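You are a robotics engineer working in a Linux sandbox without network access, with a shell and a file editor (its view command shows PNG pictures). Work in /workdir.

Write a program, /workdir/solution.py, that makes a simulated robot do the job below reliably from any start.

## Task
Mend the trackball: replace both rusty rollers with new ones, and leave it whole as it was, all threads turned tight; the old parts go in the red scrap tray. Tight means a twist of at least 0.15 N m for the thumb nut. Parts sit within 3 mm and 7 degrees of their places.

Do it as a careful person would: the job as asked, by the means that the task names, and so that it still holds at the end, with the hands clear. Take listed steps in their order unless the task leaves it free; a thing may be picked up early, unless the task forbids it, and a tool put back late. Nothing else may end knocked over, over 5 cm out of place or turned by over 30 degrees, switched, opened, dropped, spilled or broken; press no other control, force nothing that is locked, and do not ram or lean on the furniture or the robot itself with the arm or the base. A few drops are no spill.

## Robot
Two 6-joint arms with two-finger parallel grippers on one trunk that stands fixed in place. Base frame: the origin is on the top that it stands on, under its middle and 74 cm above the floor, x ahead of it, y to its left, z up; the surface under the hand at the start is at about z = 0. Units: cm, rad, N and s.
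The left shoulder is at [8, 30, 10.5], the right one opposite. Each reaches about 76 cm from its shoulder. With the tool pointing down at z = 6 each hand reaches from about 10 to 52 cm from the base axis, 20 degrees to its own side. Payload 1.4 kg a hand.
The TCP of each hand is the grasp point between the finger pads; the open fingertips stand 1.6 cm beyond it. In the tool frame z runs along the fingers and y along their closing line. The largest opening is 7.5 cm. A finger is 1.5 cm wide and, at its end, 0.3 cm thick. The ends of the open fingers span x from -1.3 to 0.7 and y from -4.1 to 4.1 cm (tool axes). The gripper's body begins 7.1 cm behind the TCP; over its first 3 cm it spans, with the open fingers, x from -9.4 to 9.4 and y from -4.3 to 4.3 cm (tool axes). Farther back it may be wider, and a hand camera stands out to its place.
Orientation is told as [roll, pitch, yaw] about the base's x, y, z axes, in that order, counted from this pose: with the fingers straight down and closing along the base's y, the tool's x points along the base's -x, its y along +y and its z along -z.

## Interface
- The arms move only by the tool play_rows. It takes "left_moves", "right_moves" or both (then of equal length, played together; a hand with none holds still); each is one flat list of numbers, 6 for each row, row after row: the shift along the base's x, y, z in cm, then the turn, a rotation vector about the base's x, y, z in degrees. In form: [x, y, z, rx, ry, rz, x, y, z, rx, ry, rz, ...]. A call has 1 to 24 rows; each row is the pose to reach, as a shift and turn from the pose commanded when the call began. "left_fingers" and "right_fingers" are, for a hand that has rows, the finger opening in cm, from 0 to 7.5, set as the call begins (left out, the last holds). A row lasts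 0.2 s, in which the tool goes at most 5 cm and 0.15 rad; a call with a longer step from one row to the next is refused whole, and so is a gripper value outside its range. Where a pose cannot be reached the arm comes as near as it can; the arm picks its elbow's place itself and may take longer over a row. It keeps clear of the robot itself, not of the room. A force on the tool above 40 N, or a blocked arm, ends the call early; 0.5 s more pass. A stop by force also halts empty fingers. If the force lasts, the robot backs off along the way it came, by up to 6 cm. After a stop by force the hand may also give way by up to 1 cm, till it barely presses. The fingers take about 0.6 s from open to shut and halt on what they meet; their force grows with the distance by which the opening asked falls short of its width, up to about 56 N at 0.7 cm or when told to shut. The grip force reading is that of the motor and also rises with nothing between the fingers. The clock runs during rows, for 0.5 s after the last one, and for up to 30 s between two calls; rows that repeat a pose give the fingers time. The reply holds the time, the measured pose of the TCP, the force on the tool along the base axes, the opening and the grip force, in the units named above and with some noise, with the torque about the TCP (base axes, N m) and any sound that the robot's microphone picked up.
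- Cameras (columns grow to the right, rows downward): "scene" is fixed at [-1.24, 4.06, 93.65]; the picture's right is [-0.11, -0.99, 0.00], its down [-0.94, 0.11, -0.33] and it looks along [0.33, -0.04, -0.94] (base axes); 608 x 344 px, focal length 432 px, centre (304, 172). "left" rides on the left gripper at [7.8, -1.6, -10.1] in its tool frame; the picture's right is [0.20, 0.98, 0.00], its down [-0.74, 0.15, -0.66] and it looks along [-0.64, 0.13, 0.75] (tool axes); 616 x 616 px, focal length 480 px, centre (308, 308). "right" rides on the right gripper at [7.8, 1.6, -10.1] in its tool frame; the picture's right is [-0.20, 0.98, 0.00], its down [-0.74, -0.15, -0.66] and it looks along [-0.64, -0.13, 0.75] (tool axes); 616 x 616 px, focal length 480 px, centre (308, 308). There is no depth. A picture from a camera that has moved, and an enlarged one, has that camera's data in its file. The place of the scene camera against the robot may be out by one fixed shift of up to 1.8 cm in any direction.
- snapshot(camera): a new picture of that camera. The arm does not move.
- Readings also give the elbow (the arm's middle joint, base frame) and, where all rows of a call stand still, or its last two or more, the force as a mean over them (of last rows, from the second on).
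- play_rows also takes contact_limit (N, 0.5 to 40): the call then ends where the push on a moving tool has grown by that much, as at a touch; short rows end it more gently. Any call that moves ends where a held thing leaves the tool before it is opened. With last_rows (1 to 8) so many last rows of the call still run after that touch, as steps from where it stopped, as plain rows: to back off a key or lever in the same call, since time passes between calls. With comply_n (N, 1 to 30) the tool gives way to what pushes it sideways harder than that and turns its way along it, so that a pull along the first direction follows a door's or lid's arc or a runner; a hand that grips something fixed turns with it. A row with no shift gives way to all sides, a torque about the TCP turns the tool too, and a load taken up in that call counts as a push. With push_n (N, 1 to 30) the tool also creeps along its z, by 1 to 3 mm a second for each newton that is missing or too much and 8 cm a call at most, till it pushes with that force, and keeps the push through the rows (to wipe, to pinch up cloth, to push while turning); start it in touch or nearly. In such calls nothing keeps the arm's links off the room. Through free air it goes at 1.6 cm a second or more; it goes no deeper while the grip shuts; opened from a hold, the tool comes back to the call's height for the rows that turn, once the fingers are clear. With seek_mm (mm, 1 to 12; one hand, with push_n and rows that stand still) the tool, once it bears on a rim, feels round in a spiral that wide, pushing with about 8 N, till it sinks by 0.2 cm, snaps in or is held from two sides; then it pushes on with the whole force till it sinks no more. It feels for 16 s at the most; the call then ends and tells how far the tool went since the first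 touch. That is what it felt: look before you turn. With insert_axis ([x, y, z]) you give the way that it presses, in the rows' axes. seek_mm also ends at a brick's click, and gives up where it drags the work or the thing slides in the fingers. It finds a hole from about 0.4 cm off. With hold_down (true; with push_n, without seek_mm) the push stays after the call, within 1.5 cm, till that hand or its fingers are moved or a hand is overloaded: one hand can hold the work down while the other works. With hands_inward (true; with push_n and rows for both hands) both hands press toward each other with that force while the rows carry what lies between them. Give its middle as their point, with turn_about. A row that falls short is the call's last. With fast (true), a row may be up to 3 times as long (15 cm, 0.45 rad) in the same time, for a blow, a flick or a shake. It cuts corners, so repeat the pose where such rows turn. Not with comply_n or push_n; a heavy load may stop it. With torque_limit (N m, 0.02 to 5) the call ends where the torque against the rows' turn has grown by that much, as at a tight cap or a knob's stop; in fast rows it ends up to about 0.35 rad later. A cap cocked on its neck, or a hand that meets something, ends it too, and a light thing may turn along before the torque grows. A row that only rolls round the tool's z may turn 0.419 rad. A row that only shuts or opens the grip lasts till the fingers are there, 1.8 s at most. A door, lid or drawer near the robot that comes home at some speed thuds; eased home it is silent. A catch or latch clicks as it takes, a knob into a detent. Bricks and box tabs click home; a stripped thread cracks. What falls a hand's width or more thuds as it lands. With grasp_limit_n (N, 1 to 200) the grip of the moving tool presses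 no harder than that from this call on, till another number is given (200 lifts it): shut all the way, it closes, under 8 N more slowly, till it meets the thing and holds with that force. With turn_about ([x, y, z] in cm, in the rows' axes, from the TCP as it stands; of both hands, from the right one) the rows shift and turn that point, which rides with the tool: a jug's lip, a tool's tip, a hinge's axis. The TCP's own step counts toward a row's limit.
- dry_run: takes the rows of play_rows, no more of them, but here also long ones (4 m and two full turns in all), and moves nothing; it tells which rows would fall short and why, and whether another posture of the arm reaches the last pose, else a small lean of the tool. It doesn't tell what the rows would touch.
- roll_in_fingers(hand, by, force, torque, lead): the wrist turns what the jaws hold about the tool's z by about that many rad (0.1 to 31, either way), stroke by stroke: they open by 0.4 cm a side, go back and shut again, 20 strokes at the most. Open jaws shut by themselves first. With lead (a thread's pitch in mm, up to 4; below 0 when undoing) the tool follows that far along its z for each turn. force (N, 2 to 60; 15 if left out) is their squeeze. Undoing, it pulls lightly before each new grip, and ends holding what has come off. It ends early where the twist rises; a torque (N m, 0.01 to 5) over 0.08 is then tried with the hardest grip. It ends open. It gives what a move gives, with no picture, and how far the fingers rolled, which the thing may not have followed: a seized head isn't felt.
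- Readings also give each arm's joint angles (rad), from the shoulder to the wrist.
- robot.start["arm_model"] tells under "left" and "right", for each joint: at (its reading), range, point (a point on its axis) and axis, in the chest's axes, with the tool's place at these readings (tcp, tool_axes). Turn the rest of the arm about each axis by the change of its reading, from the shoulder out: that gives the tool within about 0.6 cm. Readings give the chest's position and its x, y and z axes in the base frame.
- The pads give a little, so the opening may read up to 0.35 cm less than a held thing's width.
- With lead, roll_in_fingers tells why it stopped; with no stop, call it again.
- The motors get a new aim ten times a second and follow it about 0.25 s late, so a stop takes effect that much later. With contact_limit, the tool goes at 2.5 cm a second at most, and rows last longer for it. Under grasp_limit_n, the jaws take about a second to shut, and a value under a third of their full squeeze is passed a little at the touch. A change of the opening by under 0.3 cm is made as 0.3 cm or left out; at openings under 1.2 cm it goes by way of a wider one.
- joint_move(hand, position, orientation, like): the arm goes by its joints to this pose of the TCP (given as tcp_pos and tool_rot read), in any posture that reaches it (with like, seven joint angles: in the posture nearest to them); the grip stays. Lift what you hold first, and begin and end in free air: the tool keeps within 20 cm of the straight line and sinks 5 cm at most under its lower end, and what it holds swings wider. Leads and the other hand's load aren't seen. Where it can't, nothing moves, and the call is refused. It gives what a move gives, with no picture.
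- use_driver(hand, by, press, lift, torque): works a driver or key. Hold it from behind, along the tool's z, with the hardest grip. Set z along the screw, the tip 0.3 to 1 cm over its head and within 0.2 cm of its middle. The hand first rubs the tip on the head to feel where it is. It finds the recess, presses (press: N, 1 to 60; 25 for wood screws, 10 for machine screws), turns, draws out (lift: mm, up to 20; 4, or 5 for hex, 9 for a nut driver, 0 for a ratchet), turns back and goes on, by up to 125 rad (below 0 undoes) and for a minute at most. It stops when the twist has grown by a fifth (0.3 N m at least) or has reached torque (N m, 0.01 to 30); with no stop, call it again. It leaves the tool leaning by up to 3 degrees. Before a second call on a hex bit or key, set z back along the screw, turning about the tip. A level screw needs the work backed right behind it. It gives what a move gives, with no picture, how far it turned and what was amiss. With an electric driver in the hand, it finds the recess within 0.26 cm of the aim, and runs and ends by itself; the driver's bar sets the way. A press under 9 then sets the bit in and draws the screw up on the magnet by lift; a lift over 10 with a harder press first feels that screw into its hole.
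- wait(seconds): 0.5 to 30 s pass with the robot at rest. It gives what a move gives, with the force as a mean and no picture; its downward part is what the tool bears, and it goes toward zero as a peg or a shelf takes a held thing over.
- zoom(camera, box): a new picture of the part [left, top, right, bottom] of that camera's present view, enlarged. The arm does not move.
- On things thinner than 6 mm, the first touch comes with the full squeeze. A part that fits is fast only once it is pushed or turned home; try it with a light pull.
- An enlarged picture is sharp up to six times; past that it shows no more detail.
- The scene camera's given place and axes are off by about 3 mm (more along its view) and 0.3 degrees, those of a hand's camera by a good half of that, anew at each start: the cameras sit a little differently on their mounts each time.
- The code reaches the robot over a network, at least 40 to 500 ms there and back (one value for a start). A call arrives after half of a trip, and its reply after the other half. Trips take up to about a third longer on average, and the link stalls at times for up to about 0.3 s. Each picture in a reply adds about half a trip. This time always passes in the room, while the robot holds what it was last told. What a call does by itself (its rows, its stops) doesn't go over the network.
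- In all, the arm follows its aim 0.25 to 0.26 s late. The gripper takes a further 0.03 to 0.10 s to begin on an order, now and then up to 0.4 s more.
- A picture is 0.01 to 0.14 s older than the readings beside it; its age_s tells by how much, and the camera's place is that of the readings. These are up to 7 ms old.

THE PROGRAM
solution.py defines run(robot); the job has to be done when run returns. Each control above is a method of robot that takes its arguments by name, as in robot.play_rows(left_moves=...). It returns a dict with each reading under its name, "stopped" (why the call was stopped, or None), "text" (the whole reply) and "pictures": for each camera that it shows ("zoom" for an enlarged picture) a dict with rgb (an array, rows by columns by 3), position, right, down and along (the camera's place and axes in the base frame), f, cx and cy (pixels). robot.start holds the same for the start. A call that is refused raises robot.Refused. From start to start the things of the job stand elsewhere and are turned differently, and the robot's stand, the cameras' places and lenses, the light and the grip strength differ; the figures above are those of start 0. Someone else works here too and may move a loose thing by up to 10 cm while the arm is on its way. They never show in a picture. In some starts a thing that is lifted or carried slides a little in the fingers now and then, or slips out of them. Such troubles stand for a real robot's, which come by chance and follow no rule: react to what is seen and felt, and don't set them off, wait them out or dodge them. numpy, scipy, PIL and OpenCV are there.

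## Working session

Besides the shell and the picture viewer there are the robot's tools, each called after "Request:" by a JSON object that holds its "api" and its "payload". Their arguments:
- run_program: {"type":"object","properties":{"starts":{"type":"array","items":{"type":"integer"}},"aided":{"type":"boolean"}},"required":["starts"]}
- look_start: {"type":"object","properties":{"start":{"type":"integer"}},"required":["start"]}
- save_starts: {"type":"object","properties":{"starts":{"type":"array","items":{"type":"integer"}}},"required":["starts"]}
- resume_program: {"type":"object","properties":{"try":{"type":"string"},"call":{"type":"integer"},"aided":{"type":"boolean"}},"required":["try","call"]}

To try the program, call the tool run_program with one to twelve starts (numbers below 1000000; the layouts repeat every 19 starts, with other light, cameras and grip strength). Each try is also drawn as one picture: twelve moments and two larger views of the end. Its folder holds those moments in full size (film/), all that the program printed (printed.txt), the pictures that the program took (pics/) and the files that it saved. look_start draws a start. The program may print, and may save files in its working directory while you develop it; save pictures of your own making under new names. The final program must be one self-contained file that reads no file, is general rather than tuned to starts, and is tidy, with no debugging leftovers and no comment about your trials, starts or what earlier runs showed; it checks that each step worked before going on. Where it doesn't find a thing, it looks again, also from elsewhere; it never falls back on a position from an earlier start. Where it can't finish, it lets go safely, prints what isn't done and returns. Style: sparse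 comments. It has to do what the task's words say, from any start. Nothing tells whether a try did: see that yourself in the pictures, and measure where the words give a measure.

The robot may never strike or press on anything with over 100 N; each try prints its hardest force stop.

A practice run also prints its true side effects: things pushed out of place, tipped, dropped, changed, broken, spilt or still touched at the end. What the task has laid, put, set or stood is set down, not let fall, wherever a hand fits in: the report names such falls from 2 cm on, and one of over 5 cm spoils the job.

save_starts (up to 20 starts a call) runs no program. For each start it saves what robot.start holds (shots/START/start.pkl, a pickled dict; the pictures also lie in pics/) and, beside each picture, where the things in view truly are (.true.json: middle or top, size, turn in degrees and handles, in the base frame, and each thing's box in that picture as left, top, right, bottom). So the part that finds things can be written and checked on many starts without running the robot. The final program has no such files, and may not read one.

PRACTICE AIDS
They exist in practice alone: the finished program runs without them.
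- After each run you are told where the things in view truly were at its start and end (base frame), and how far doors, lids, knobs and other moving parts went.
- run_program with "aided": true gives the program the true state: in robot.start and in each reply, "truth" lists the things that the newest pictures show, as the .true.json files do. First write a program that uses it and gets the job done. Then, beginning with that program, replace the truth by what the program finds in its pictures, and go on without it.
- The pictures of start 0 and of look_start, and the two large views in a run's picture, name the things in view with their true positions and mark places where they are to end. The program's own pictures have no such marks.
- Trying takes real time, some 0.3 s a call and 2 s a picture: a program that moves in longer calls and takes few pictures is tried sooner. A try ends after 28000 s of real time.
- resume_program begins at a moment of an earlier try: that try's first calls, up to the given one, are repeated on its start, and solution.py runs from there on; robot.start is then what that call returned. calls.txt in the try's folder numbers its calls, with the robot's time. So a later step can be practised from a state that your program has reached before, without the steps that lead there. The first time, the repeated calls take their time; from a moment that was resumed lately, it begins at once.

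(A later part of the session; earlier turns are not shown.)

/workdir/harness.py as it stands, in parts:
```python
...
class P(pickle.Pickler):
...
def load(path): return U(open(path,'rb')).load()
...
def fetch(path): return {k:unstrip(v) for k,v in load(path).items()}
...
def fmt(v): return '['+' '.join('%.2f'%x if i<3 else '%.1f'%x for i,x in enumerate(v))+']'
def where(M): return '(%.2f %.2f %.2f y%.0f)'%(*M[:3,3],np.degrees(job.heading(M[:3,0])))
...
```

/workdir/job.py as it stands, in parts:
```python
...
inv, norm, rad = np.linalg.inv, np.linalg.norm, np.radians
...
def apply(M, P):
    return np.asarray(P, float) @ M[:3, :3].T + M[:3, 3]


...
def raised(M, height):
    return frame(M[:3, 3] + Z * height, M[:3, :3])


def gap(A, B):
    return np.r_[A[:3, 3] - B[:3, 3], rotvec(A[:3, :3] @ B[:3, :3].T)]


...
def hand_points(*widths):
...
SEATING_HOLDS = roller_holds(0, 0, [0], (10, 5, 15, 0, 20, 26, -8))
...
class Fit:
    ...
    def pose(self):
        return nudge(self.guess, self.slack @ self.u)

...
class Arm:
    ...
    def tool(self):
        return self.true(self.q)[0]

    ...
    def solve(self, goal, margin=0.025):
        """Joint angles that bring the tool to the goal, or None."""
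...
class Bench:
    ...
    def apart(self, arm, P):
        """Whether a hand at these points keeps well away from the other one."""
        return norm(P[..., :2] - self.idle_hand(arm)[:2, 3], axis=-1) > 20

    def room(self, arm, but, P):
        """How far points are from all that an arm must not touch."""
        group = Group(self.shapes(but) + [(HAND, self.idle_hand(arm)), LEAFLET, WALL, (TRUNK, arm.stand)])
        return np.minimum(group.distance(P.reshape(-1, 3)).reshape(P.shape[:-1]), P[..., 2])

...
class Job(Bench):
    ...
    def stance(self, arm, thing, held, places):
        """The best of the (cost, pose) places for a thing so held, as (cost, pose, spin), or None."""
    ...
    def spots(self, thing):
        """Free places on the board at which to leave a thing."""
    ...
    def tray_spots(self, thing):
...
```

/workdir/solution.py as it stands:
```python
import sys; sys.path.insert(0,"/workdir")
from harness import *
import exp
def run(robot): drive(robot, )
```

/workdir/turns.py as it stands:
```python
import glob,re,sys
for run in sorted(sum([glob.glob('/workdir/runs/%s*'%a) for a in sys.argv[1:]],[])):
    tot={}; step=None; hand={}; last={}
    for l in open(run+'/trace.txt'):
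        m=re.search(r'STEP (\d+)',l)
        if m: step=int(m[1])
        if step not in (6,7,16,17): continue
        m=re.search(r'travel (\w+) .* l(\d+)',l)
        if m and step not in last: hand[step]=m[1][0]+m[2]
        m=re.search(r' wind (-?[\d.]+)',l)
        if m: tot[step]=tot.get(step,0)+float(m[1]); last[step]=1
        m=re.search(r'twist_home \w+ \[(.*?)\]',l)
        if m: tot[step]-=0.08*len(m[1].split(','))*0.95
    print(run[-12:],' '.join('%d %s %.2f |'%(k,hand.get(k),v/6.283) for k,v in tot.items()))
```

Request:
{"api": "run_program", "payload": {"starts": [113,115,117,119,120,121,122,123,124,125,126]}}

```text
start 113: the program ran to its end; ended at 1196 s after 757 calls; force stops 0; side effects: none; picture: runs/045_start113/film.png
truly, at the start (base frame, cm): new roller middle [17.6, 7.0, 2.2], turned 168.0 degrees; new roller middle [32.4, -3.0, 2.4], turned -4.0 degrees; ball middle [31.3, 7.6, 4.9], turned -90.0 degrees; trackball cover middle [31.3, 7.6, 5.7], turned -90.0 degrees; thumb nut middle [26.3, 12.6, 6.9], turned -90.0 degrees; thumb nut middle [36.3, 2.6, 6.9], turned -90.0 degrees; red scrap tray top [29.8, -21.6, 1.8], turned 179.0 degrees; scrap tray middle [29.8, -21.6, 2.7], turned -1.0 degrees; trackball base middle [31.3, 7.6, 4.2], turned -90.0 degrees; trackball project board middle [31.3, 7.6, 1.6], turned -90.0 degrees; trackball leaflet middle [56.7, 9.8, 13.3], turned -91.0 degrees
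truly, at the end (base frame, cm): new roller middle [30.5, 10.9, 3.6], turned -180.0 degrees; new roller middle [34.6, 6.8, 3.6], turned -90.0 degrees; ball middle [31.3, 7.6, 4.9], turned -90.0 degrees; trackball cover middle [31.3, 7.6, 5.7], turned -90.0 degrees; thumb nut middle [36.3, 2.6, 6.9], turned 77.0 degrees; rusty roller middle [32.8, -23.2, 2.9], turned 179.0 degrees; rusty roller middle [26.7, -19.9, 2.9], turned 177.0 degrees; red scrap tray top [29.8, -21.6, 1.8], turned 179.0 degrees; scrap tray middle [29.8, -21.6, 2.7], turned -1.0 degrees; trackball base middle [31.3, 7.6, 4.2], turned -90.0 degrees; trackball project board middle [31.3, 7.6, 1.6], turned -90.0 degrees; trackball leaflet middle [56.7, 9.8, 13.3], turned -91.0 degrees
end step 19 calls 757 sim 1196 wall 2053 cpu 156

start 115: the program ran to its end; ended at 1389 s after 740 calls; force stops 0; side effects: none; picture: runs/045_start115/film.png
truly, at the start (base frame, cm): new roller middle [21.3, -19.5, 2.5], turned -147.0 degrees; new roller middle [19.0, 0.2, 2.4], turned -11.0 degrees; ball middle [31.3, 7.6, 4.9], turned -90.0 degrees; trackball cover middle [31.3, 7.6, 5.7], turned -90.0 degrees; thumb nut middle [26.3, 12.6, 6.9], turned -90.0 degrees; thumb nut middle [36.3, 2.6, 6.9], turned -90.0 degrees; red scrap tray top [39.8, -15.4, 1.8], turned 90.0 degrees; scrap tray middle [39.8, -15.4, 2.7], turned -90.0 degrees; trackball base middle [31.3, 7.6, 4.2], turned -90.0 degrees; trackball project board middle [31.3, 7.6, 1.6], turned -90.0 degrees; trackball leaflet middle [57.1, 9.7, 13.3], turned -90.0 degrees; monitor plug middle [30.1, 59.5, 0.6], turned -90.0 degrees; patch lead middle [20.5, 57.5, 0.3]; phono plug middle [29.8, 62.3, 0.6],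 turned -90.0 degrees; phono plug middle [29.8, 66.5, 0.6], turned -90.0 degrees; patch lead middle [20.5, 64.4, 0.3]
truly, at the end (base frame, cm): new roller middle [34.6, 6.9, 3.6], turned -90.0 degrees; new roller middle [30.6, 10.9, 3.6], turned 180.0 degrees; ball middle [31.3, 7.6, 4.9], turned -90.0 degrees; trackball cover middle [31.2, 7.6, 5.7], turned -90.0 degrees; thumb nut middle [26.3, 12.6, 6.9], turned 38.0 degrees; thumb nut middle [36.2, 2.6, 6.9], turned 52.0 degrees; rusty roller middle [40.5, -20.0, 2.9], turned -168.0 degrees; rusty roller middle [36.6, -16.9, 3.5], turned -164.0 degrees; red scrap tray top [39.8, -15.4, 1.8], turned 90.0 degrees; scrap tray middle [39.8, -15.4, 2.7], turned -90.0 degrees; patch lead middle [20.5, 64.4, 0.3]; phono plug middle [29.8, 66.5, 0.6], turned -90.0 degrees; trackball base middle [31.3, 7.6, 4.2], turned -90.0 degrees; trackball project board middle [31.3, 7.6, 1.6], turned -90.0 degrees; trackball leaflet middle [57.1, 9.7, 13.3], turned -90.0 degrees
#285 Mishap: a rusty roller can't be put down as it is held
#287 Mishap: a rusty roller can't be put down as it is held
#289 Mishap: a rusty roller can't be put down as it is held
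end step 19 calls 740 sim 1389 wall 2301 cpu 135

start 117: the program ran to its end; ended at 1052 s after 753 calls; force stops 0; side effects: none; picture: runs/045_start117/film.png
truly, at the start (base frame, cm): new roller middle [23.8, 1.6, 2.4], turned 78.0 degrees; new roller middle [25.5, -26.7, 2.4], turned -58.0 degrees; ball middle [36.3, 2.6, 4.9], turned -90.0 degrees; trackball cover middle [36.3, 2.6, 5.7], turned -90.0 degrees; thumb nut middle [31.3, 7.6, 6.9], turned -90.0 degrees; thumb nut middle [41.3, -2.4, 6.9], turned -90.0 degrees; red scrap tray top [44.8, -20.4, 1.8], turned 90.0 degrees; scrap tray middle [44.8, -20.4, 2.7], turned -90.0 degrees; monitor plug middle [35.1, 54.5, 0.6], turned -90.0 degrees; trackball base middle [36.3, 2.6, 4.2], turned -90.0 degrees; trackball project board middle [36.3, 2.6, 1.6], turned -90.0 degrees; patch lead middle [25.5, 52.5, 0.3]; phono plug middle [34.8, 57.3, 0.6], turned -90.0 degrees; trackball leaflet middle [62.4, 3.5, 13.3], turned -91.0 degrees; phono plug middle [34.8, 61.5, 0.6], turned -90.0 degrees; patch lead middle [25.5, 59.4, 0.3]
truly, at the end (base frame, cm): new roller middle [35.6, 6.0, 3.6], turned 180.0 degrees; ball middle [36.3, 2.7, 4.9], turned -87.0 degrees; trackball cover middle [36.3, 2.6, 5.7], turned -91.0 degrees; thumb nut middle [31.3, 7.7, 6.9], turned 72.0 degrees; thumb nut middle [41.2, -2.4, 6.9], turned -32.0 degrees; rusty roller middle [44.6, -23.5, 2.9], turned 178.0 degrees; rusty roller middle [44.7, -17.8, 2.9], turned 179.0 degrees; red scrap tray top [44.8, -20.4, 1.8], turned 90.0 degrees; patch lead middle [25.5, 59.4, 0.3]; scrap tray middle [44.8, -20.4, 2.7], turned -90.0 degrees; trackball base middle [36.3, 2.6, 4.2], turned -90.0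 degrees; trackball project board middle [36.3, 2.6, 1.6], turned -90.0 degrees
end step 19 calls 753 sim 1052 wall 1817 cpu 120

start 119: the program ran to its end; ended at 968 s after 697 calls; force stops 0; side effects: none; picture: runs/045_start119/film.png
truly, at the start (base frame, cm): new roller middle [41.6, -3.9, 2.4], turned 112.0 degrees; new roller middle [34.8, -13.5, 2.5], turned 94.0 degrees; ball middle [31.3, -2.4, 4.9], turned -90.0 degrees; trackball cover middle [31.3, -2.4, 5.7], turned -90.0 degrees; thumb nut middle [26.3, 2.6, 6.9], turned -90.0 degrees; thumb nut middle [36.3, -7.4, 6.9], turned -90.0 degrees; red scrap tray top [39.8, -25.4, 1.8], turned 90.0 degrees; scrap tray middle [39.8, -25.4, 2.7], turned -90.0 degrees; trackball base middle [31.3, -2.4, 4.2], turned -90.0 degrees; trackball project board middle [31.3, -2.4, 1.6], turned -90.0 degrees; trackball leaflet middle [56.3, -2.4, 13.3], turned -90.0 degrees
truly, at the end (base frame, cm): new roller middle [34.6, -3.1, 3.6], turned -90.0 degrees; ball middle [31.3, -2.3, 4.9], turned -91.0 degrees; trackball cover middle [31.3, -2.3, 5.7], turned -90.0 degrees; thumb nut middle [26.3, 2.7, 6.9], turned 88.0 degrees; thumb nut middle [36.2, -7.4, 6.9], turned 61.0 degrees; rusty roller middle [39.9, -28.4, 2.9], turned 180.0 degrees; rusty roller middle [39.8, -22.7, 2.9], turned -179.0 degrees; red scrap tray top [39.8, -25.4, 1.8], turned 90.0 degrees; scrap tray middle [39.8, -25.4, 2.7], turned -90.0 degrees; trackball base middle [31.3, -2.4, 4.2], turned -90.0 degrees; trackball project board middle [31.3, -2.4, 1.6], turned -90.0 degrees; trackball leaflet middle [56.3, -2.4, 13.3], turned -90.0 degrees
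end step 19 calls 697 sim 968 wall 1768 cpu 129

start 120: the program ran to its end; ended at 1027 s after 689 calls; force stops 0; side effects: none; picture: runs/045_start120/film.png
truly, at the start (base frame, cm): new roller middle [18.9, 14.4, 2.4], turned 143.0 degrees; new roller middle [24.6, -14.8, 2.5], turned -76.0 degrees; ball middle [31.3, 7.6, 4.9], turned -90.0 degrees; trackball cover middle [31.3, 7.6, 5.7], turned -90.0 degrees; thumb nut middle [26.3, 12.6, 6.9], turned -90.0 degrees; thumb nut middle [36.3, 2.6, 6.9], turned -90.0 degrees; red scrap tray top [39.8, -15.4, 1.8], turned 90.0 degrees; scrap tray middle [39.8, -15.4, 2.7], turned -90.0 degrees; trackball base middle [31.3, 7.6, 4.2], turned -90.0 degrees; trackball project board middle [31.3, 7.6, 1.6], turned -90.0 degrees; trackball leaflet middle [56.7, 8.5, 13.3], turned -90.0 degrees; monitor plug middle [30.1, 55.3, 0.6], turned -90.0 degrees; monitor plug middle [30.1, 59.5, 0.6], turned -90.0 degrees; patch lead middle [20.5, 57.5, 0.3]; phono plug middle [29.8, 62.3, 0.6], turned -90.0 degrees; phono plug middle [29.8, 66.5, 0.6], turned -90.0 degrees
truly, at the end (base frame, cm): new roller middle [30.6, 11.0, 3.6], turned 180.0 degrees; new roller middle [34.6, 7.0, 3.6], turned -90.0 degrees; ball middle [31.3, 7.7, 4.9], turned -90.0 degrees; trackball cover middle [31.3, 7.7, 5.7], turned -90.0 degrees; thumb nut middle [26.3, 12.7, 6.9], turned 80.0 degrees; thumb nut middle [36.2, 2.6, 6.9], turned 83.0 degrees; rusty roller middle [39.9, -18.7, 2.9], turned -179.0 degrees; rusty roller middle [39.9, -12.9, 2.9], turned -179.0 degrees; red scrap tray top [39.8, -15.4, 1.8], turned 90.0 degrees; patch lead middle [20.5, 57.5, 0.3]; monitor plug middle [30.1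, 59.5, 0.6], turned -90.0 degrees; scrap tray middle [39.8, -15.4, 2.7], turned -90.0 degrees; phono plug middle [29.8, 62.3, 0.6], turned -90.0 degrees; patch lead middle [20.5, 64.4, 0.3]; phono plug middle [29.8, 66.5, 0.6], turned -90.0 degrees; trackball base middle [31.3, 7.6, 4.2], turned -90.0 degrees
end step 19 calls 689 sim 1026 wall 1842 cpu 135

start 121: the program ran to its end; ended at 1300 s after 718 calls; force stops 0; side effects: none; picture: runs/045_start121/film.png
truly, at the start (base frame, cm): new roller middle [18.7, 6.8, 2.4], turned 152.0 degrees; new roller middle [21.2, 14.5, 2.4], turned 106.0 degrees; ball middle [31.3, 7.6, 4.9], turned -90.0 degrees; trackball cover middle [31.3, 7.6, 5.7], turned -90.0 degrees; thumb nut middle [26.3, 12.6, 6.9], turned -90.0 degrees; thumb nut middle [36.3, 2.6, 6.9], turned -90.0 degrees; red scrap tray top [39.8, -15.4, 1.8], turned 90.0 degrees; scrap tray middle [39.8, -15.4, 2.7], turned -90.0 degrees; trackball base middle [31.3, 7.6, 4.2], turned -90.0 degrees; trackball project board middle [31.3, 7.6, 1.6], turned -90.0 degrees; trackball leaflet middle [57.2, 6.4, 13.3], turned -89.0 degrees; monitor plug middle [30.1, 59.5, 0.6], turned -90.0 degrees; patch lead middle [20.5, 57.5, 0.3]; phono plug middle [29.8, 62.3, 0.6], turned -90.0 degrees; phono plug middle [29.8, 66.5, 0.6], turned -90.0 degrees; patch lead middle [20.5, 64.4, 0.3]
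truly, at the end (base frame, cm): new roller middle [34.6, 6.9, 3.6], turned -90.0 degrees; new roller middle [30.6, 11.0, 3.6], turned -180.0 degrees; ball middle [31.3, 7.6, 4.9], turned -89.0 degrees; trackball cover middle [31.3, 7.5, 5.7], turned -90.0 degrees; thumb nut middle [26.3, 12.6, 6.9], turned 52.0 degrees; thumb nut middle [36.3, 2.6, 6.9], turned -10.0 degrees; rusty roller middle [39.8, -18.4, 2.9], turned 179.0 degrees; rusty roller middle [39.6, -12.6, 2.9], turned -179.0 degrees; red scrap tray top [39.8, -15.4, 1.8], turned 90.0 degrees; scrap tray middle [39.8, -15.4, 2.7], turned -90.0 degrees; trackball base middle [31.3, 7.6, 4.2], turned -90.0 degrees; trackball project board middle [31.3, 7.6, 1.6], turned -90.0 degrees
#469 Mishap: a thumb nut is not where it was
end step 19 calls 718 sim 1300 wall 2183 cpu 137

start 122: the program ran to its end; ended at 1066 s after 734 calls; force stops 0; side effects: none; picture: runs/045_start122/film.png
truly, at the start (base frame, cm): new roller middle [18.4, -20.9, 2.4], turned -141.0 degrees; new roller middle [18.3, 6.4, 2.4], turned -130.0 degrees; ball middle [31.3, 7.6, 4.9], turned -90.0 degrees; trackball cover middle [31.3, 7.6, 5.7], turned -90.0 degrees; thumb nut middle [26.3, 12.6, 6.9], turned -90.0 degrees; thumb nut middle [36.3, 2.6, 6.9], turned -90.0 degrees; red scrap tray top [38.0, -13.7, 1.8], turned 101.0 degrees; scrap tray middle [38.0, -13.7, 2.7], turned -79.0 degrees; trackball base middle [31.3, 7.6, 4.2], turned -90.0 degrees; trackball project board middle [31.3, 7.6, 1.6], turned -90.0 degrees; monitor plug middle [30.1, 55.3, 0.6], turned -90.0 degrees; trackball leaflet middle [57.1, 4.4, 13.3], turned -90.0 degrees; monitor plug middle [30.1, 59.5, 0.6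], turned -90.0 degrees; patch lead middle [20.5, 57.5, 0.3]; phono plug middle [29.8, 62.3, 0.6], turned -90.0 degrees; phono plug middle [29.8, 66.5, 0.6], turned -90.0 degrees
truly, at the end (base frame, cm): new roller middle [34.6, 6.9, 3.6], turned -90.0 degrees; ball middle [31.3, 7.6, 4.9], turned -43.0 degrees; trackball cover middle [31.2, 7.7, 5.7], turned -90.0 degrees; thumb nut middle [26.2, 12.6, 6.9], turned 76.0 degrees; thumb nut middle [36.3, 2.6, 6.9], turned 89.0 degrees; rusty roller middle [38.6, -16.8, 2.9], turned -168.0 degrees; rusty roller middle [37.7, -11.1, 2.9], turned -170.0 degrees; red scrap tray top [38.0, -13.8, 1.8], turned 101.0 degrees; scrap tray middle [38.0, -13.8, 2.7], turned -79.0 degrees; patch lead middle [20.5, 64.4, 0.3]; trackball base middle [31.3, 7.6, 4.2], turned -90.0 degrees; trackball project board middle [31.3, 7.6, 1.6], turned -90.0 degrees
end step 19 calls 734 sim 1066 wall 1900 cpu 125

start 123: the program ran to its end; ended at 965 s after 690 calls; force stops 0; side effects: none; picture: runs/045_start123/film.png
truly, at the start (base frame, cm): new roller middle [24.2, -10.1, 2.5], turned -133.0 degrees; new roller middle [17.2, 11.8, 2.2], turned -162.0 degrees; ball middle [31.3, 7.6, 4.9], turned -90.0 degrees; trackball cover middle [31.3, 7.6, 5.7], turned -90.0 degrees; thumb nut middle [26.3, 12.6, 6.9], turned -90.0 degrees; thumb nut middle [36.3, 2.6, 6.9], turned -90.0 degrees; red scrap tray top [39.8, -15.4, 1.8], turned 90.0 degrees; scrap tray middle [39.8, -15.4, 2.7], turned -90.0 degrees; trackball base middle [31.3, 7.6, 4.2], turned -90.0 degrees; trackball project board middle [31.3, 7.6, 1.6], turned -90.0 degrees; trackball leaflet middle [56.3, 7.6, 13.3], turned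 -90.0 degrees; monitor plug middle [30.1, 59.5, 0.6], turned -90.0 degrees; patch lead middle [20.5, 57.5, 0.3]; phono plug middle [29.8, 62.3, 0.6], turned -90.0 degrees
truly, at the end (base frame, cm): new roller middle [34.6, 6.9, 3.6], turned -90.0 degrees; new roller middle [30.6, 11.0, 3.6], turned 179.0 degrees; ball middle [31.3, 7.6, 4.9], turned -44.0 degrees; trackball cover middle [31.3, 7.6, 5.7], turned -90.0 degrees; thumb nut middle [26.3, 12.6, 6.9], turned 70.0 degrees; thumb nut middle [36.2, 2.6, 6.9], turned 3.0 degrees; rusty roller middle [39.9, -18.7, 2.9], turned 180.0 degrees; rusty roller middle [40.0, -12.8, 2.9], turned 179.0 degrees; red scrap tray top [39.8, -15.4, 1.8], turned 90.0 degrees; scrap tray middle [39.8, -15.4, 2.7], turned -90.0 degrees; trackball base middle [31.3, 7.6, 4.2], turned -90.0 degrees; trackball project board middle [31.3, 7.6, 1.6], turned -90.0 degrees
end step 19 calls 690 sim 965 wall 1741 cpu 133

start 124: the program ran to its end; ended at 1292 s after 726 calls; force stops 0; side effects: none; picture: runs/045_start124/film.png
truly, at the start (base frame, cm): new roller middle [22.5, 6.1, 2.3], turned -23.0 degrees; new roller middle [16.0, -12.2, 1.1], turned -127.0 degrees; ball middle [36.3, 7.6, 4.9], turned -90.0 degrees; trackball cover middle [36.3, 7.6, 5.7], turned -90.0 degrees; thumb nut middle [31.3, 12.6, 6.9], turned -90.0 degrees; thumb nut middle [41.3, 2.6, 6.9], turned -90.0 degrees; red scrap tray top [44.8, -15.4, 1.8], turned 90.0 degrees; scrap tray middle [44.8, -15.4, 2.7], turned -90.0 degrees; trackball base middle [36.3, 7.6, 4.2], turned -90.0 degrees; trackball project board middle [36.3, 7.6, 1.6], turned -90.0 degrees; monitor plug middle [35.1, 55.3, 0.6], turned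 -90.0 degrees; trackball leaflet middle [61.3, 7.6, 13.3], turned -90.0 degrees; monitor plug middle [35.1, 59.5, 0.6], turned -90.0 degrees; patch lead middle [25.5, 57.5, 0.3]; phono plug middle [34.8, 62.3, 0.6], turned -90.0 degrees; phono plug middle [34.8, 66.5, 0.6], turned -90.0 degrees
truly, at the end (base frame, cm): new roller middle [35.6, 11.0, 3.6], turned 179.0 degrees; ball middle [36.3, 7.7, 4.9], turned -47.0 degrees; trackball cover middle [36.2, 7.6, 5.7], turned -91.0 degrees; thumb nut middle [31.3, 12.7, 6.9], turned 67.0 degrees; thumb nut middle [41.2, 2.6, 6.9], turned -51.0 degrees; rusty roller middle [44.8, -18.0, 2.9], turned 177.0 degrees; rusty roller middle [44.7, -12.7, 2.9], turned -180.0 degrees; red scrap tray top [44.8, -15.4, 1.8], turned 90.0 degrees; patch lead middle [25.5, 57.5, 0.3]; monitor plug middle [35.1, 59.5, 0.6], turned -90.0 degrees; phono plug middle [34.8, 62.3, 0.6], turned -90.0 degrees; patch lead middle [25.5, 64.4, 0.3]; scrap tray middle [44.8, -15.4, 2.7], turned -90.0 degrees; phono plug middle [34.8, 66.5, 0.6], turned -90.0 degrees; trackball base middle [36.3, 7.6, 4.2], turned -91.0 degrees; trackball project board middle [36.3, 7.6, 1.6], turned -90.0 degrees
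end step 19 calls 726 sim 1292 wall 2105 cpu 136

start 125: the program ran to its end; ended at 1243 s after 708 calls; force stops 0; side effects: none; picture: runs/045_start125/film.png
truly, at the start (base frame, cm): new roller middle [30.8, 9.2, 2.4], turned 80.0 degrees; new roller middle [20.1, -15.6, 1.8], turned 132.0 degrees; ball middle [36.3, -2.4, 4.9], turned -90.0 degrees; trackball cover middle [36.3, -2.4, 5.7], turned -90.0 degrees; thumb nut middle [31.3, 2.6, 6.9], turned -90.0 degrees; thumb nut middle [41.3, -7.4, 6.9], turned -90.0 degrees; red scrap tray top [44.8, -25.4, 1.8], turned 90.0 degrees; scrap tray middle [44.8, -25.4, 2.7], turned -90.0 degrees; trackball base middle [36.3, -2.4, 4.2], turned -90.0 degrees; trackball project board middle [36.3, -2.4, 1.6], turned -90.0 degrees; trackball leaflet middle [62.4, 0.1, 13.3], turned -90.0 degrees
truly, at the end (base frame, cm): new roller middle [35.6, 0.9, 3.6], turned 179.0 degrees; ball middle [36.3, -2.4, 4.9], turned 47.0 degrees; trackball cover middle [36.2, -2.5, 5.7], turned -91.0 degrees; thumb nut middle [31.3, 2.6, 6.9], turned 83.0 degrees; thumb nut middle [41.2, -7.5, 6.9], turned 77.0 degrees; rusty roller middle [44.9, -28.7, 2.9], turned -180.0 degrees; rusty roller middle [44.8, -23.1, 2.9], turned -177.0 degrees; red scrap tray top [44.8, -25.4, 1.8], turned 90.0 degrees; scrap tray middle [44.8, -25.4, 2.7], turned -90.0 degrees; trackball base middle [36.3, -2.4, 4.2], turned -91.0 degrees; trackball project board middle [36.3, -2.4, 1.6], turned -90.0 degrees
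#176 Mishap: the arm was stopped on its way
end step 19 calls 708 sim 1243 wall 2112 cpu 140

start 126: the program ran to its end; ended at 1065 s after 715 calls; force stops 0; side effects: none; picture: runs/045_start126/film.png
truly, at the start (base frame, cm): new roller middle [20.1, -13.6, 1.8], turned -136.0 degrees; new roller middle [30.4, -27.1, 2.4], turned 155.0 degrees; ball middle [36.3, 2.6, 4.9], turned -90.0 degrees; trackball cover middle [36.3, 2.6, 5.7], turned -90.0 degrees; thumb nut middle [31.3, 7.6, 6.9], turned -90.0 degrees; thumb nut middle [41.3, -2.4, 6.9], turned -90.0 degrees; red scrap tray top [42.1, -15.5, 1.8], turned -80.0 degrees; scrap tray middle [42.1, -15.5, 2.7], turned 100.0 degrees; trackball base middle [36.3, 2.6, 4.2], turned -90.0 degrees; trackball project board middle [36.3, 2.6, 1.6], turned -90.0 degrees; trackball leaflet middle [61.3, 2.6, 13.3], turned -90.0 degrees
truly, at the end (base frame, cm): ball middle [36.3, 2.6, 4.9], turned -58.0 degrees; trackball cover middle [36.2, 2.6, 5.7], turned -91.0 degrees; thumb nut middle [31.3, 7.6, 6.9], turned 62.0 degrees; thumb nut middle [41.2, -2.5, 6.9], turned 83.0 degrees; rusty roller middle [42.5, -18.5, 2.9], turned -170.0 degrees; rusty roller middle [41.5, -13.4, 2.9], turned -167.0 degrees; red scrap tray top [42.1, -15.5, 1.8], turned -80.0 degrees; scrap tray middle [42.1, -15.5, 2.7], turned 100.0 degrees; trackball base middle [36.3, 2.6, 4.2], turned -91.0 degrees; trackball project board middle [36.3, 2.6, 1.6], turned -90.0 degrees
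end step 19 calls 715 sim 1064 wall 1976 cpu 133
```

```bash
cd /workdir; python turns.py 045; awk '/STEP 10/{p=1} /STEP 12/{p=0} p' runs/045_start115/trace.txt | cut -c1-165 | grep -v settle; echo =====; grep -B6 -A8 MISHAP runs/045_start125/trace.txt | cut -c1-330
```

```text
045_start113 6 l1 6.04 | 7 l0 6.04 | 16 l0 -5.67 | 17 l1 -5.59 |
045_start115 6 l4 6.03 | 7 l0 6.03 | 16 l1 -5.72 | 17 l4 -5.67 |
045_start117 6 r9 5.71 | 7 l0 6.04 | 16 l1 -5.61 | 17 r13 -5.61 |
045_start119 6 r0 6.02 | 7 r0 6.03 | 16 l2 -5.64 | 17 r1 -5.61 |
045_start120 6 l1 6.03 | 7 l0 6.04 | 16 l0 -5.60 | 17 l1 -5.61 |
045_start121 6 l0 6.03 | 7 l0 6.04 | 16 l1 -5.67 | 17 l0 -5.62 |
045_start122 6 l0 6.03 | 7 l0 6.04 | 16 l1 -5.64 | 17 l1 -5.60 |
045_start123 6 l3 6.03 | 7 l0 6.03 | 16 l0 -5.63 | 17 l1 -5.68 |
045_start124 6 l6 6.02 | 7 l0 6.02 | 16 l1 -5.60 | 17 l9 -5.60 |
045_start125 6 r3 6.03 | 7 r1 6.04 | 16 l1 -5.69 | 17 r4 -5.58 |
045_start126 6 r6 6.03 | 7 l0 6.02 | 16 l1 -5.66 | 17 r9 -5.57 |
#233 STEP 10 scrapping the rusty rollers
#234   travel left (-6.74 32.75 15.33 y0 l2) 6.3s
#235   travel right (3.55 -0.19 9.23 y90 l10) 4.5s
#236   locate rusty roller 0.73/1.00 [-0.03 0.07 -0.08 0.3 -0.0 -0.7] (3.35 0.00 3.60 y90) seated case 0.67/246[0.01 -0.02 -0.01 0.0 0.1 0.1]
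#238   locate rusty roller 0.71/1.00 [-0.03 0.06 -0.04 0.2 -0.0 -0.7] (3.35 0.00 3.60 y90) seated case 0.65/236[0.02 -0.00 -0.02 0.1 0.1 0.1]
#240   locate rusty roller 0.71/1.00 [-0.02 0.07 -0.05 0.2 -0.0 -0.6] (3.35 0.00 3.60 y90) seated case 0.64/232[0.02 0.00 -0.02 0.1 0.1 0.1]
#244    grip (0, 30) (3.40 -0.48 4.29 y90 l10) F[-0.9, -0.5, -0.1] T[0.02, -0.04, -0.04] w1.30 g24
#247   load rusty roller 0.64/0.57 [0.02 -0.04 0.02 -0.0 -0.5 -0.1] (3.17 -0.13 5.90 y90) w1.30 case 0.62/651[-0.14 0.11 -0.02 0.0 0.0 0.2] ar 0.63/41[-0.00 -0.00 0.
#248   travel right (5.73 -24.18 10.10 y25 l4) 7.4s
#249   locate scrap tray 0.59/0.73 [0.09 -0.41 -0.18 -1.1 0.4 -0.2] (8.63 -23.39 1.36 y90)  case - ar -
#250   travel right (8.69 -26.51 5.73 y-0 l3) 4.4s
#251   load rusty roller 0.72/0.57 [0.01 -0.02 -0.00 0.0 0.1 0.2] (9.06 -26.50 4.98 y0) w1.30 case - ar -
#253    grip (2.75,) (8.91 -26.34 3.38 y0 l3) F[-0.9, 0.2, -2.1] T[0.03, -0.07, 0.02] w2.78 g0
#255   locate rusty roller 0.71/1.00 [-0.03 -0.07 -0.20 -0.1 0.6 -0.7] (9.28 -26.45 2.54 y-0)  case - ar -
#255 CHECKPOINT 11 t=526
#255 STEP 11 scrapping the rusty rollers
#256   travel right (-0.62 3.27 9.15 y0 l11) 12.1s
#257   locate rusty roller 0.71/0.99 [0.02 -0.07 -0.03 0.0 0.1 0.1] (0.00 3.35 3.60 y0) seated case 0.71/244[0.01 0.03 -0.00 -0.0 -0.0 -0.1]
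#262   locate rusty roller 0.72/0.97 [0.02 -0.07 -0.03 0.0 -0.0 0.0] (0.00 3.35 3.60 y0) seated case 0.72/231[0.01 0.02 -0.01 -0.0 -0.1 -0.0]
#271   locate rusty roller 0.70/0.94 [0.01 -0.07 -0.01 0.0 0.1 -0.0] (0.00 3.35 3.60 y0) seated case 0.69/221[0.01 0.02 -0.02 -0.1 -0.1 -0.0]
#280    grip (0, 30) (-0.44 3.31 4.13 y-0 l10) F[1.9, 3.6, 0.0] T[-0.03, 0.0, -0.04] w1.35 g18
#283   load rusty roller 0.78/0.50 [-0.15 -0.05 -0.18 0.0 -0.1 0.3] (0.04 3.26 6.22 y-0) w1.33 case 0.61/545[0.05 -0.02 -0.05 -0.0 0.0 -0.1] ar 0.61/71[0.00 0.00 -0.
#284   travel right (6.00 -24.66 10.08 y24 l4) 5.6s
#285   locate scrap tray 0.65/0.68 [-0.04 0.01 -0.31 -0.5 0.9 -0.2] (8.59 -23.38 1.05 y90)  case - ar -
#285 MISHAP Mishap: a rusty roller can't be put down as it is held
#285 RECOVER {'keep': True}
#286   load rusty roller 0.75/0.50 [0.00 -0.00 -0.01 -0.0 0.1 -0.0] (6.49 -24.45 9.68 y24) w1.33 case - ar -
#287 MISHAP Mishap: a rusty roller can't be put down as it is held
#287 RECOVER {'keep': True}
#288   load rusty roller 0.76/0.50 [-0.00 -0.00 0.00 0.0 -0.0 0.1] (6.49 -24.47 11.47 y24) w1.33 case - ar -
#289 MISHAP Mishap: a rusty roller can't be put down as it is held
#289 RECOVER {'keep': False}
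#290   load rusty roller 0.76/0.51 [-0.00 -0.00 0.00 0.0 0.0 0.1] (6.51 -24.46 11.48 y24) w1.33 case - ar -
#292 !! play_rows stopped in row 23 (right hand): the force on the tool changed by as much as was asked; the commanded pose now lies on the row's line, as far along 
#293    grip (2.5,) (5.70 -24.73 4.65 y24 l3) F[-2.8, -1.4, -1.3] T[-0.02, -0.03, -0.03] w2.52 g0
#295   travel right (3.84 -25.55 13.29 y24 l4) 2.3s
#296    grip (7.5,) (3.98 -25.57 13.43 y24 l5) F[-2.8, -1.3, -1.5] T[0.06, -0.03, 0.05] w7.49 g0
#297   peer (array([  6.16, -24.51]), 0) case - ar -
#297   spot rusty roller ('0.64/0.97', '(6.06 -24.70 2.79 y17)') 1.7s
#298   travel right (3.55 -25.83 10.21 y24 l5) 5.2s
#299   locate rusty roller 0.66/1.00 [0.04 0.41 0.33 0.1 -0.3 -0.1] (6.10 -24.30 3.13 y17)  case - ar 0.72/87[-0.02 0.36 0.26 0.4 -0.4 0.1]
#299 CHECKPOINT 12 t=608
=====
#165    stud [-0.26  0.04  1.82] (-4.53 4.96 8.81 y161 l1) F[3.4, 7.2, 2.2] T[0.02, 0.06, -0.07] w2.32 g27
#169    stud [-0.17 -0.37  2.21] (-4.71 4.61 9.22 y161 l0) F[-0.9, -0.2, -2.0] T[0.03, -0.06, -0.03] w2.32 g27
#171    stud [-0.16 -0.44  2.68] (-4.71 4.55 9.68 y161 l0) F[-0.5, 1.0, -0.9] T[0.04, -0.06, -0.08] w2.32 g27
#172    grip (0, 30) (-4.74 4.64 9.67 y161 l0) F[-1.7, -0.9, -0.1] T[-0.01, -0.04, -0.01] w2.32 g27
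#175   load thumb nut 0.76/0.59 [-0.00 -0.02 -0.02 -0.1 0.9 -0.0] (-5.18 4.62 10.17 y161) w2.32 case 0.74/151[-0.17 0.01 -0.07 -0.1 0.3 0.1] ar 0.89/43[-0.00 -0.00 0.00 0.0 0.0 0.0]
#176 !! play_rows stopped in row 17 (right hand): the held thing left the tool; the commanded pose is now the measured one stopped in row 17 (right hand): the held thing left the tool; the commanded pose is now the measured one
#176 MISHAP Mishap: the arm was stopped on its way
#176 RECOVER {'keep': True}
#177   load thumb nut None [0.00 0.00 0.00 0.0 0.0 0.0] (-11.94 3.94 8.16 y60) w0.00 case 0.68/301[-0.09 -0.08 -0.10 -0.2 0.1 -0.0] ar 0.73/248[0.04 0.04 -0.07 -0.0 -0.1 -0.1]
#178    grip (1.2,) (-12.02 3.74 9.99 y60 l1) F[-0.2, -1.0, -0.6] T[0.04, -0.02, 0.01] w1.20 g0
#180   travel right (-13.34 1.37 12.84 y59 l4) 2.3s
#181    grip (7.5,) (-13.39 1.33 12.85 y59 l4) F[-0.5, -3.5, -1.5] T[0.01, -0.03, 0.0] w7.50 g0
#182   peer (array([-11.94,   3.94]), 0) case 0.73/254[-0.09 0.01 -0.05 -0.1 0.1 0.2] ar 0.68/224[0.01 0.01 -0.01 -0.0 -0.0 -0.0]
#182   spot thumb nut ('0.81/1.00', '(-10.70 3.64 1.42 y-0)') 2.9s
#183   travel right (-11.69 -30.55 15.24 y-3 l1) 8.3s
```

View /workdir/runs/045_start115/film.png

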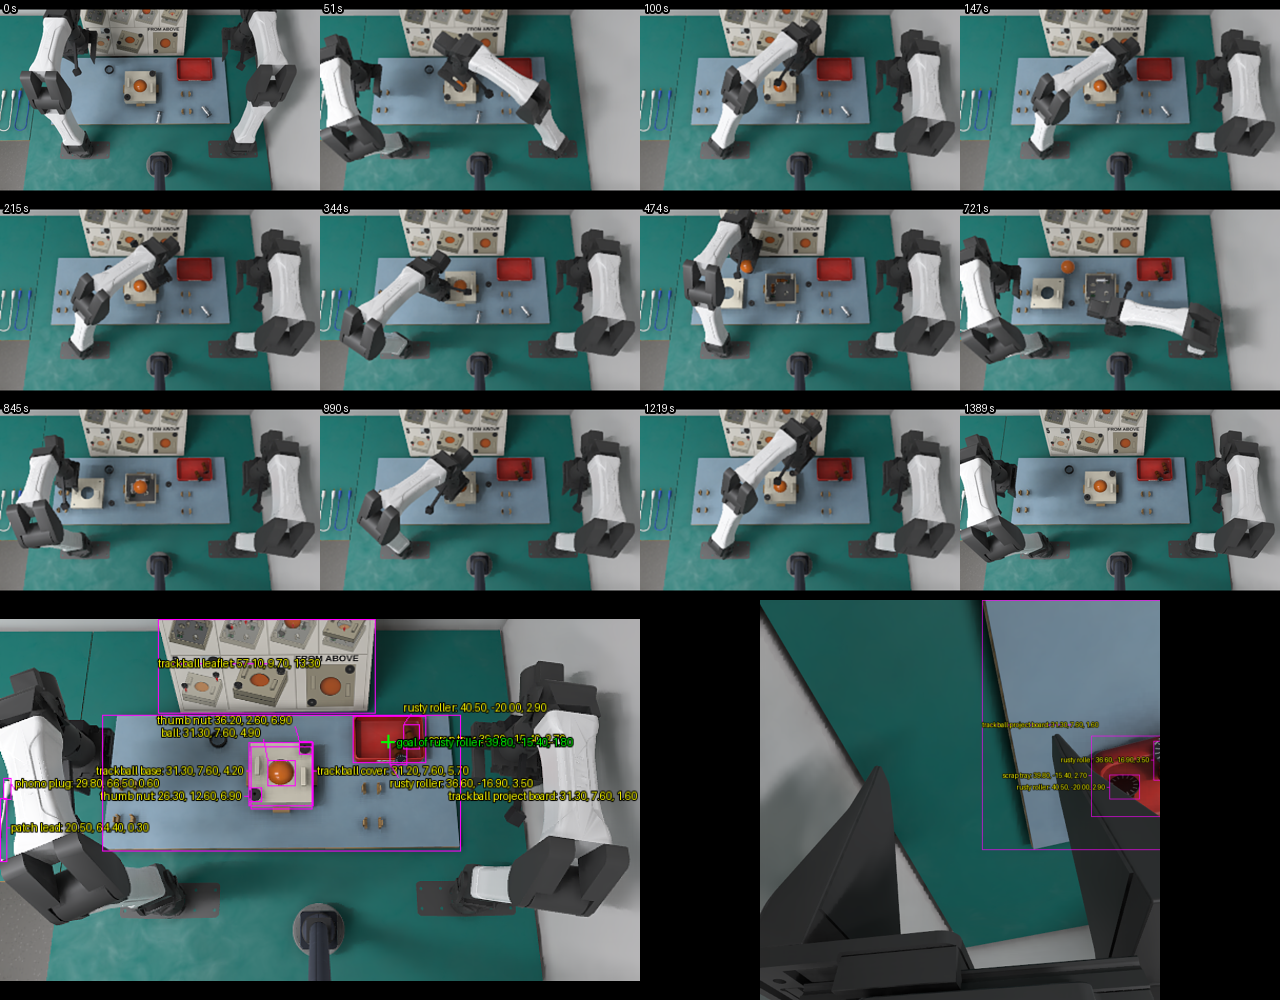

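```bash
cd /workdir && sed -n '/STEP 11/,/#285/p' runs/045_start115/trace.txt | grep settle | cut -c1-150; cat > t27.py <<'EOF'
from harness import *
from job import *
n,(k,j)=load('runs/045_start115/cp_11.pkl')
d=fetch('runs/045_start115/k0286_load.pkl'); arm=j.arm; t=j.rusty[1]
tool_=d['view'].pose@inv(arm.lens); held=inv(tool_)@d['items'][0][1]
print(fmt(gap(held,SEATING_HOLDS[0][1])*D), held[:3,3], SEATING_HOLDS[0][1][:3,3])
j.load,j.held,t.seated,t.pose=t,held,False,d['items'][0][1]
j.tray.pose=fetch('runs/045_start115/k0285_locate.pkl')['items'][0][1]; print(where(j.tray.pose))
for name,places in (('tray',j.tray_spots(t)),('spots',j.spots(t))):
    print(name,len(places),j.stance(arm,t,held,places) is not None)
    for c,p in places[:8]:
        M=p@inv(held); P=apply(M,hand_points(1.32,2.77)); r=j.room(arm,t,P)
        print('  %.2f'%c,where(p),tool(M),'room %.2f'%r.min(),P[r.argmin()],arm.solve(M,0.02) is not None,arm.solve(raised(M,2.5),0.02) is not None,j.apart(arm,M[:3,3]))
EOF
python t27.py
```

```text
#261    settle z6.42 [-0.05 0.13 0.01] -> [-0.06 0.04 -0.08 0.0 0.3 0.2] n3 F[-3.0, -4.7, -2.2] T[0.02, 0.07, -0.02] w2.78 g0
#270    settle z4.92 [-0.01 -0.08 -0.13] -> [0.08 -0.01 -0.04 -0.0 -0.1 -0.0] n7 F[-5.9, -9.8, -3.3] T[0.07, -0.01, 0.04] w2.78 g0
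#279    settle z4.42 [-0.10 -0.04 -0.13] -> [0.03 -0.05 0.01 -0.2 -0.2 -0.0] n7 F[3.2, 5.8, 2.4] T[-0.11, 0.0, 0.0] w2.78 g0
[-0.25 -0.03 -0.46 0.0 -0.3 0.2] [-0.5  -0.03  0.42] [-0.25  0.    0.88]
(8.59 -23.38 1.05 y90)
tray 30 False
  0.00 (10.09 -19.68 2.29 y90) (10.06 -20.20 2.68 y90 l4) room -0.24 [ 11.72 -20.79   1.16] True True True
  0.00 (10.09 -21.07 2.29 y-90) (10.11 -20.55 2.68 y-90 l4) room -0.24 [  8.46 -19.97   1.16] True True True
  0.00 (8.59 -21.07 2.30 y-90) (8.61 -20.55 2.70 y-90 l4) room -0.22 [  6.96 -19.97   1.18] True True True
  0.00 (9.29 -20.38 2.30 y-0) (8.76 -20.35 2.70 y0 l4) room -0.22 [  8.18 -22.01   1.18] True True True
  0.00 (8.59 -19.68 2.30 y90) (8.56 -20.20 2.70 y90 l4) room -0.22 [ 10.22 -20.79   1.18] True True True
  0.00 (7.89 -20.38 2.30 y180) (8.42 -20.40 2.70 y-180 l4) room -0.22 [  9.   -18.74   1.18] False False True
  0.00 (7.09 -21.07 2.32 y-90) (7.11 -20.55 2.71 y-90 l4) room -0.21 [  5.46 -19.97   1.19] True True True
  0.00 (7.09 -19.68 2.32 y90) (7.06 -20.20 2.71 y90 l4) room -0.21 [  8.72 -20.78   1.19] True True True
spots 30 False
  0.47 (-12.00 -0.00 2.38 y72) (-12.18 -0.49 2.77 y72 l4) room -0.15 [-10.78  -1.55   1.25] True True True
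  0.63 (-12.00 -0.00 2.38 y26) (-12.48 -0.21 2.77 y27 l4) room -0.15 [-12.26  -1.95   1.25] True True True
  0.63 (-12.00 -0.00 2.38 y118) (-11.78 -0.47 2.77 y118 l4) room -0.15 [-10.04  -0.21   1.25] True True True
  0.78 (-12.00 -0.00 2.38 y-17) (-12.49 0.17 2.77 y-16 l4) room -0.15 [-13.52  -1.25   1.25] True True True
  0.78 (-12.00 -0.00 2.38 y161) (-11.51 -0.19 2.77 y161 l4) room -0.15 [-10.43   1.18   1.25] True True True
  0.49 (-12.00 4.00 2.38 y74) (-12.17 3.51 2.77 y74 l4) room -0.15 [-10.74   2.48   1.25] True True True
  0.65 (-12.00 4.00 2.38 y28) (-12.47 3.78 2.77 y28 l4) room -0.15 [-12.21   2.04   1.25] True True True
  0.65 (-12.00 4.00 2.38 y120) (-11.76 3.53 2.77 y120 l4) room -0.15 [-10.04   3.85   1.25] True True True
```

```bash
cd /workdir && ls && wc -l src/*.py && cat build.sh drv.sh && cat t27.py
```

```text
__pycache__
aims.py
aims2.py
aims3.py
build.sh
drv.sh
dv.py
e1.py
ed.py
exp.py
harness.py
job.py
lg.py
mont.py
obs_tiles.pkl
old
pics
runs
shots
show.py
solution.py
src
start0
sv.py
t1.py
t10.py
t11.py
t12.py
t13.py
t14.py
t15.py
t16.py
t17.py
t18.py
t19.py
t2.py
t20.py
t21.py
t22.py
t23.py
t24.py
t25.py
t26.py
t27.py
t3.py
t4.py
t5.py
t6.py
t7.py
t8.py
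t9.py
turns.py
v
  213 src/a_geom.py
  204 src/b_models.py
  277 src/c_view.py
  328 src/d_arm.py
  341 src/e_bench.py
  513 src/f_job.py
 1876 total
#!/bin/bash
cd /workdir; cat src/*.py > job.py
#!/bin/bash
# drv.sh 'args for drive'
cd /workdir; ./build.sh
printf 'import sys; sys.path.insert(0,"/workdir")\nfrom harness import *\nimport exp\ndef run(robot): drive(robot, %s)\n' "$1" > solution.py
python -c "import job" 
from harness import *
from job import *
n,(k,j)=load('runs/045_start115/cp_11.pkl')
d=fetch('runs/045_start115/k0286_load.pkl'); arm=j.arm; t=j.rusty[1]
tool_=d['view'].pose@inv(arm.lens); held=inv(tool_)@d['items'][0][1]
print(fmt(gap(held,SEATING_HOLDS[0][1])*D), held[:3,3], SEATING_HOLDS[0][1][:3,3])
j.load,j.held,t.seated,t.pose=t,held,False,d['items'][0][1]
j.tray.pose=fetch('runs/045_start115/k0285_locate.pkl')['items'][0][1]; print(where(j.tray.pose))
for name,places in (('tray',j.tray_spots(t)),('spots',j.spots(t))):
    print(name,len(places),j.stance(arm,t,held,places) is not None)
    for c,p in places[:8]:
        M=p@inv(held); P=apply(M,hand_points(1.32,2.77)); r=j.room(arm,t,P)
        print('  %.2f'%c,where(p),tool(M),'room %.2f'%r.min(),P[r.argmin()],arm.solve(M,0.02) is not None,arm.solve(raised(M,2.5),0.02) is not None,j.apart(arm,M[:3,3]))
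```

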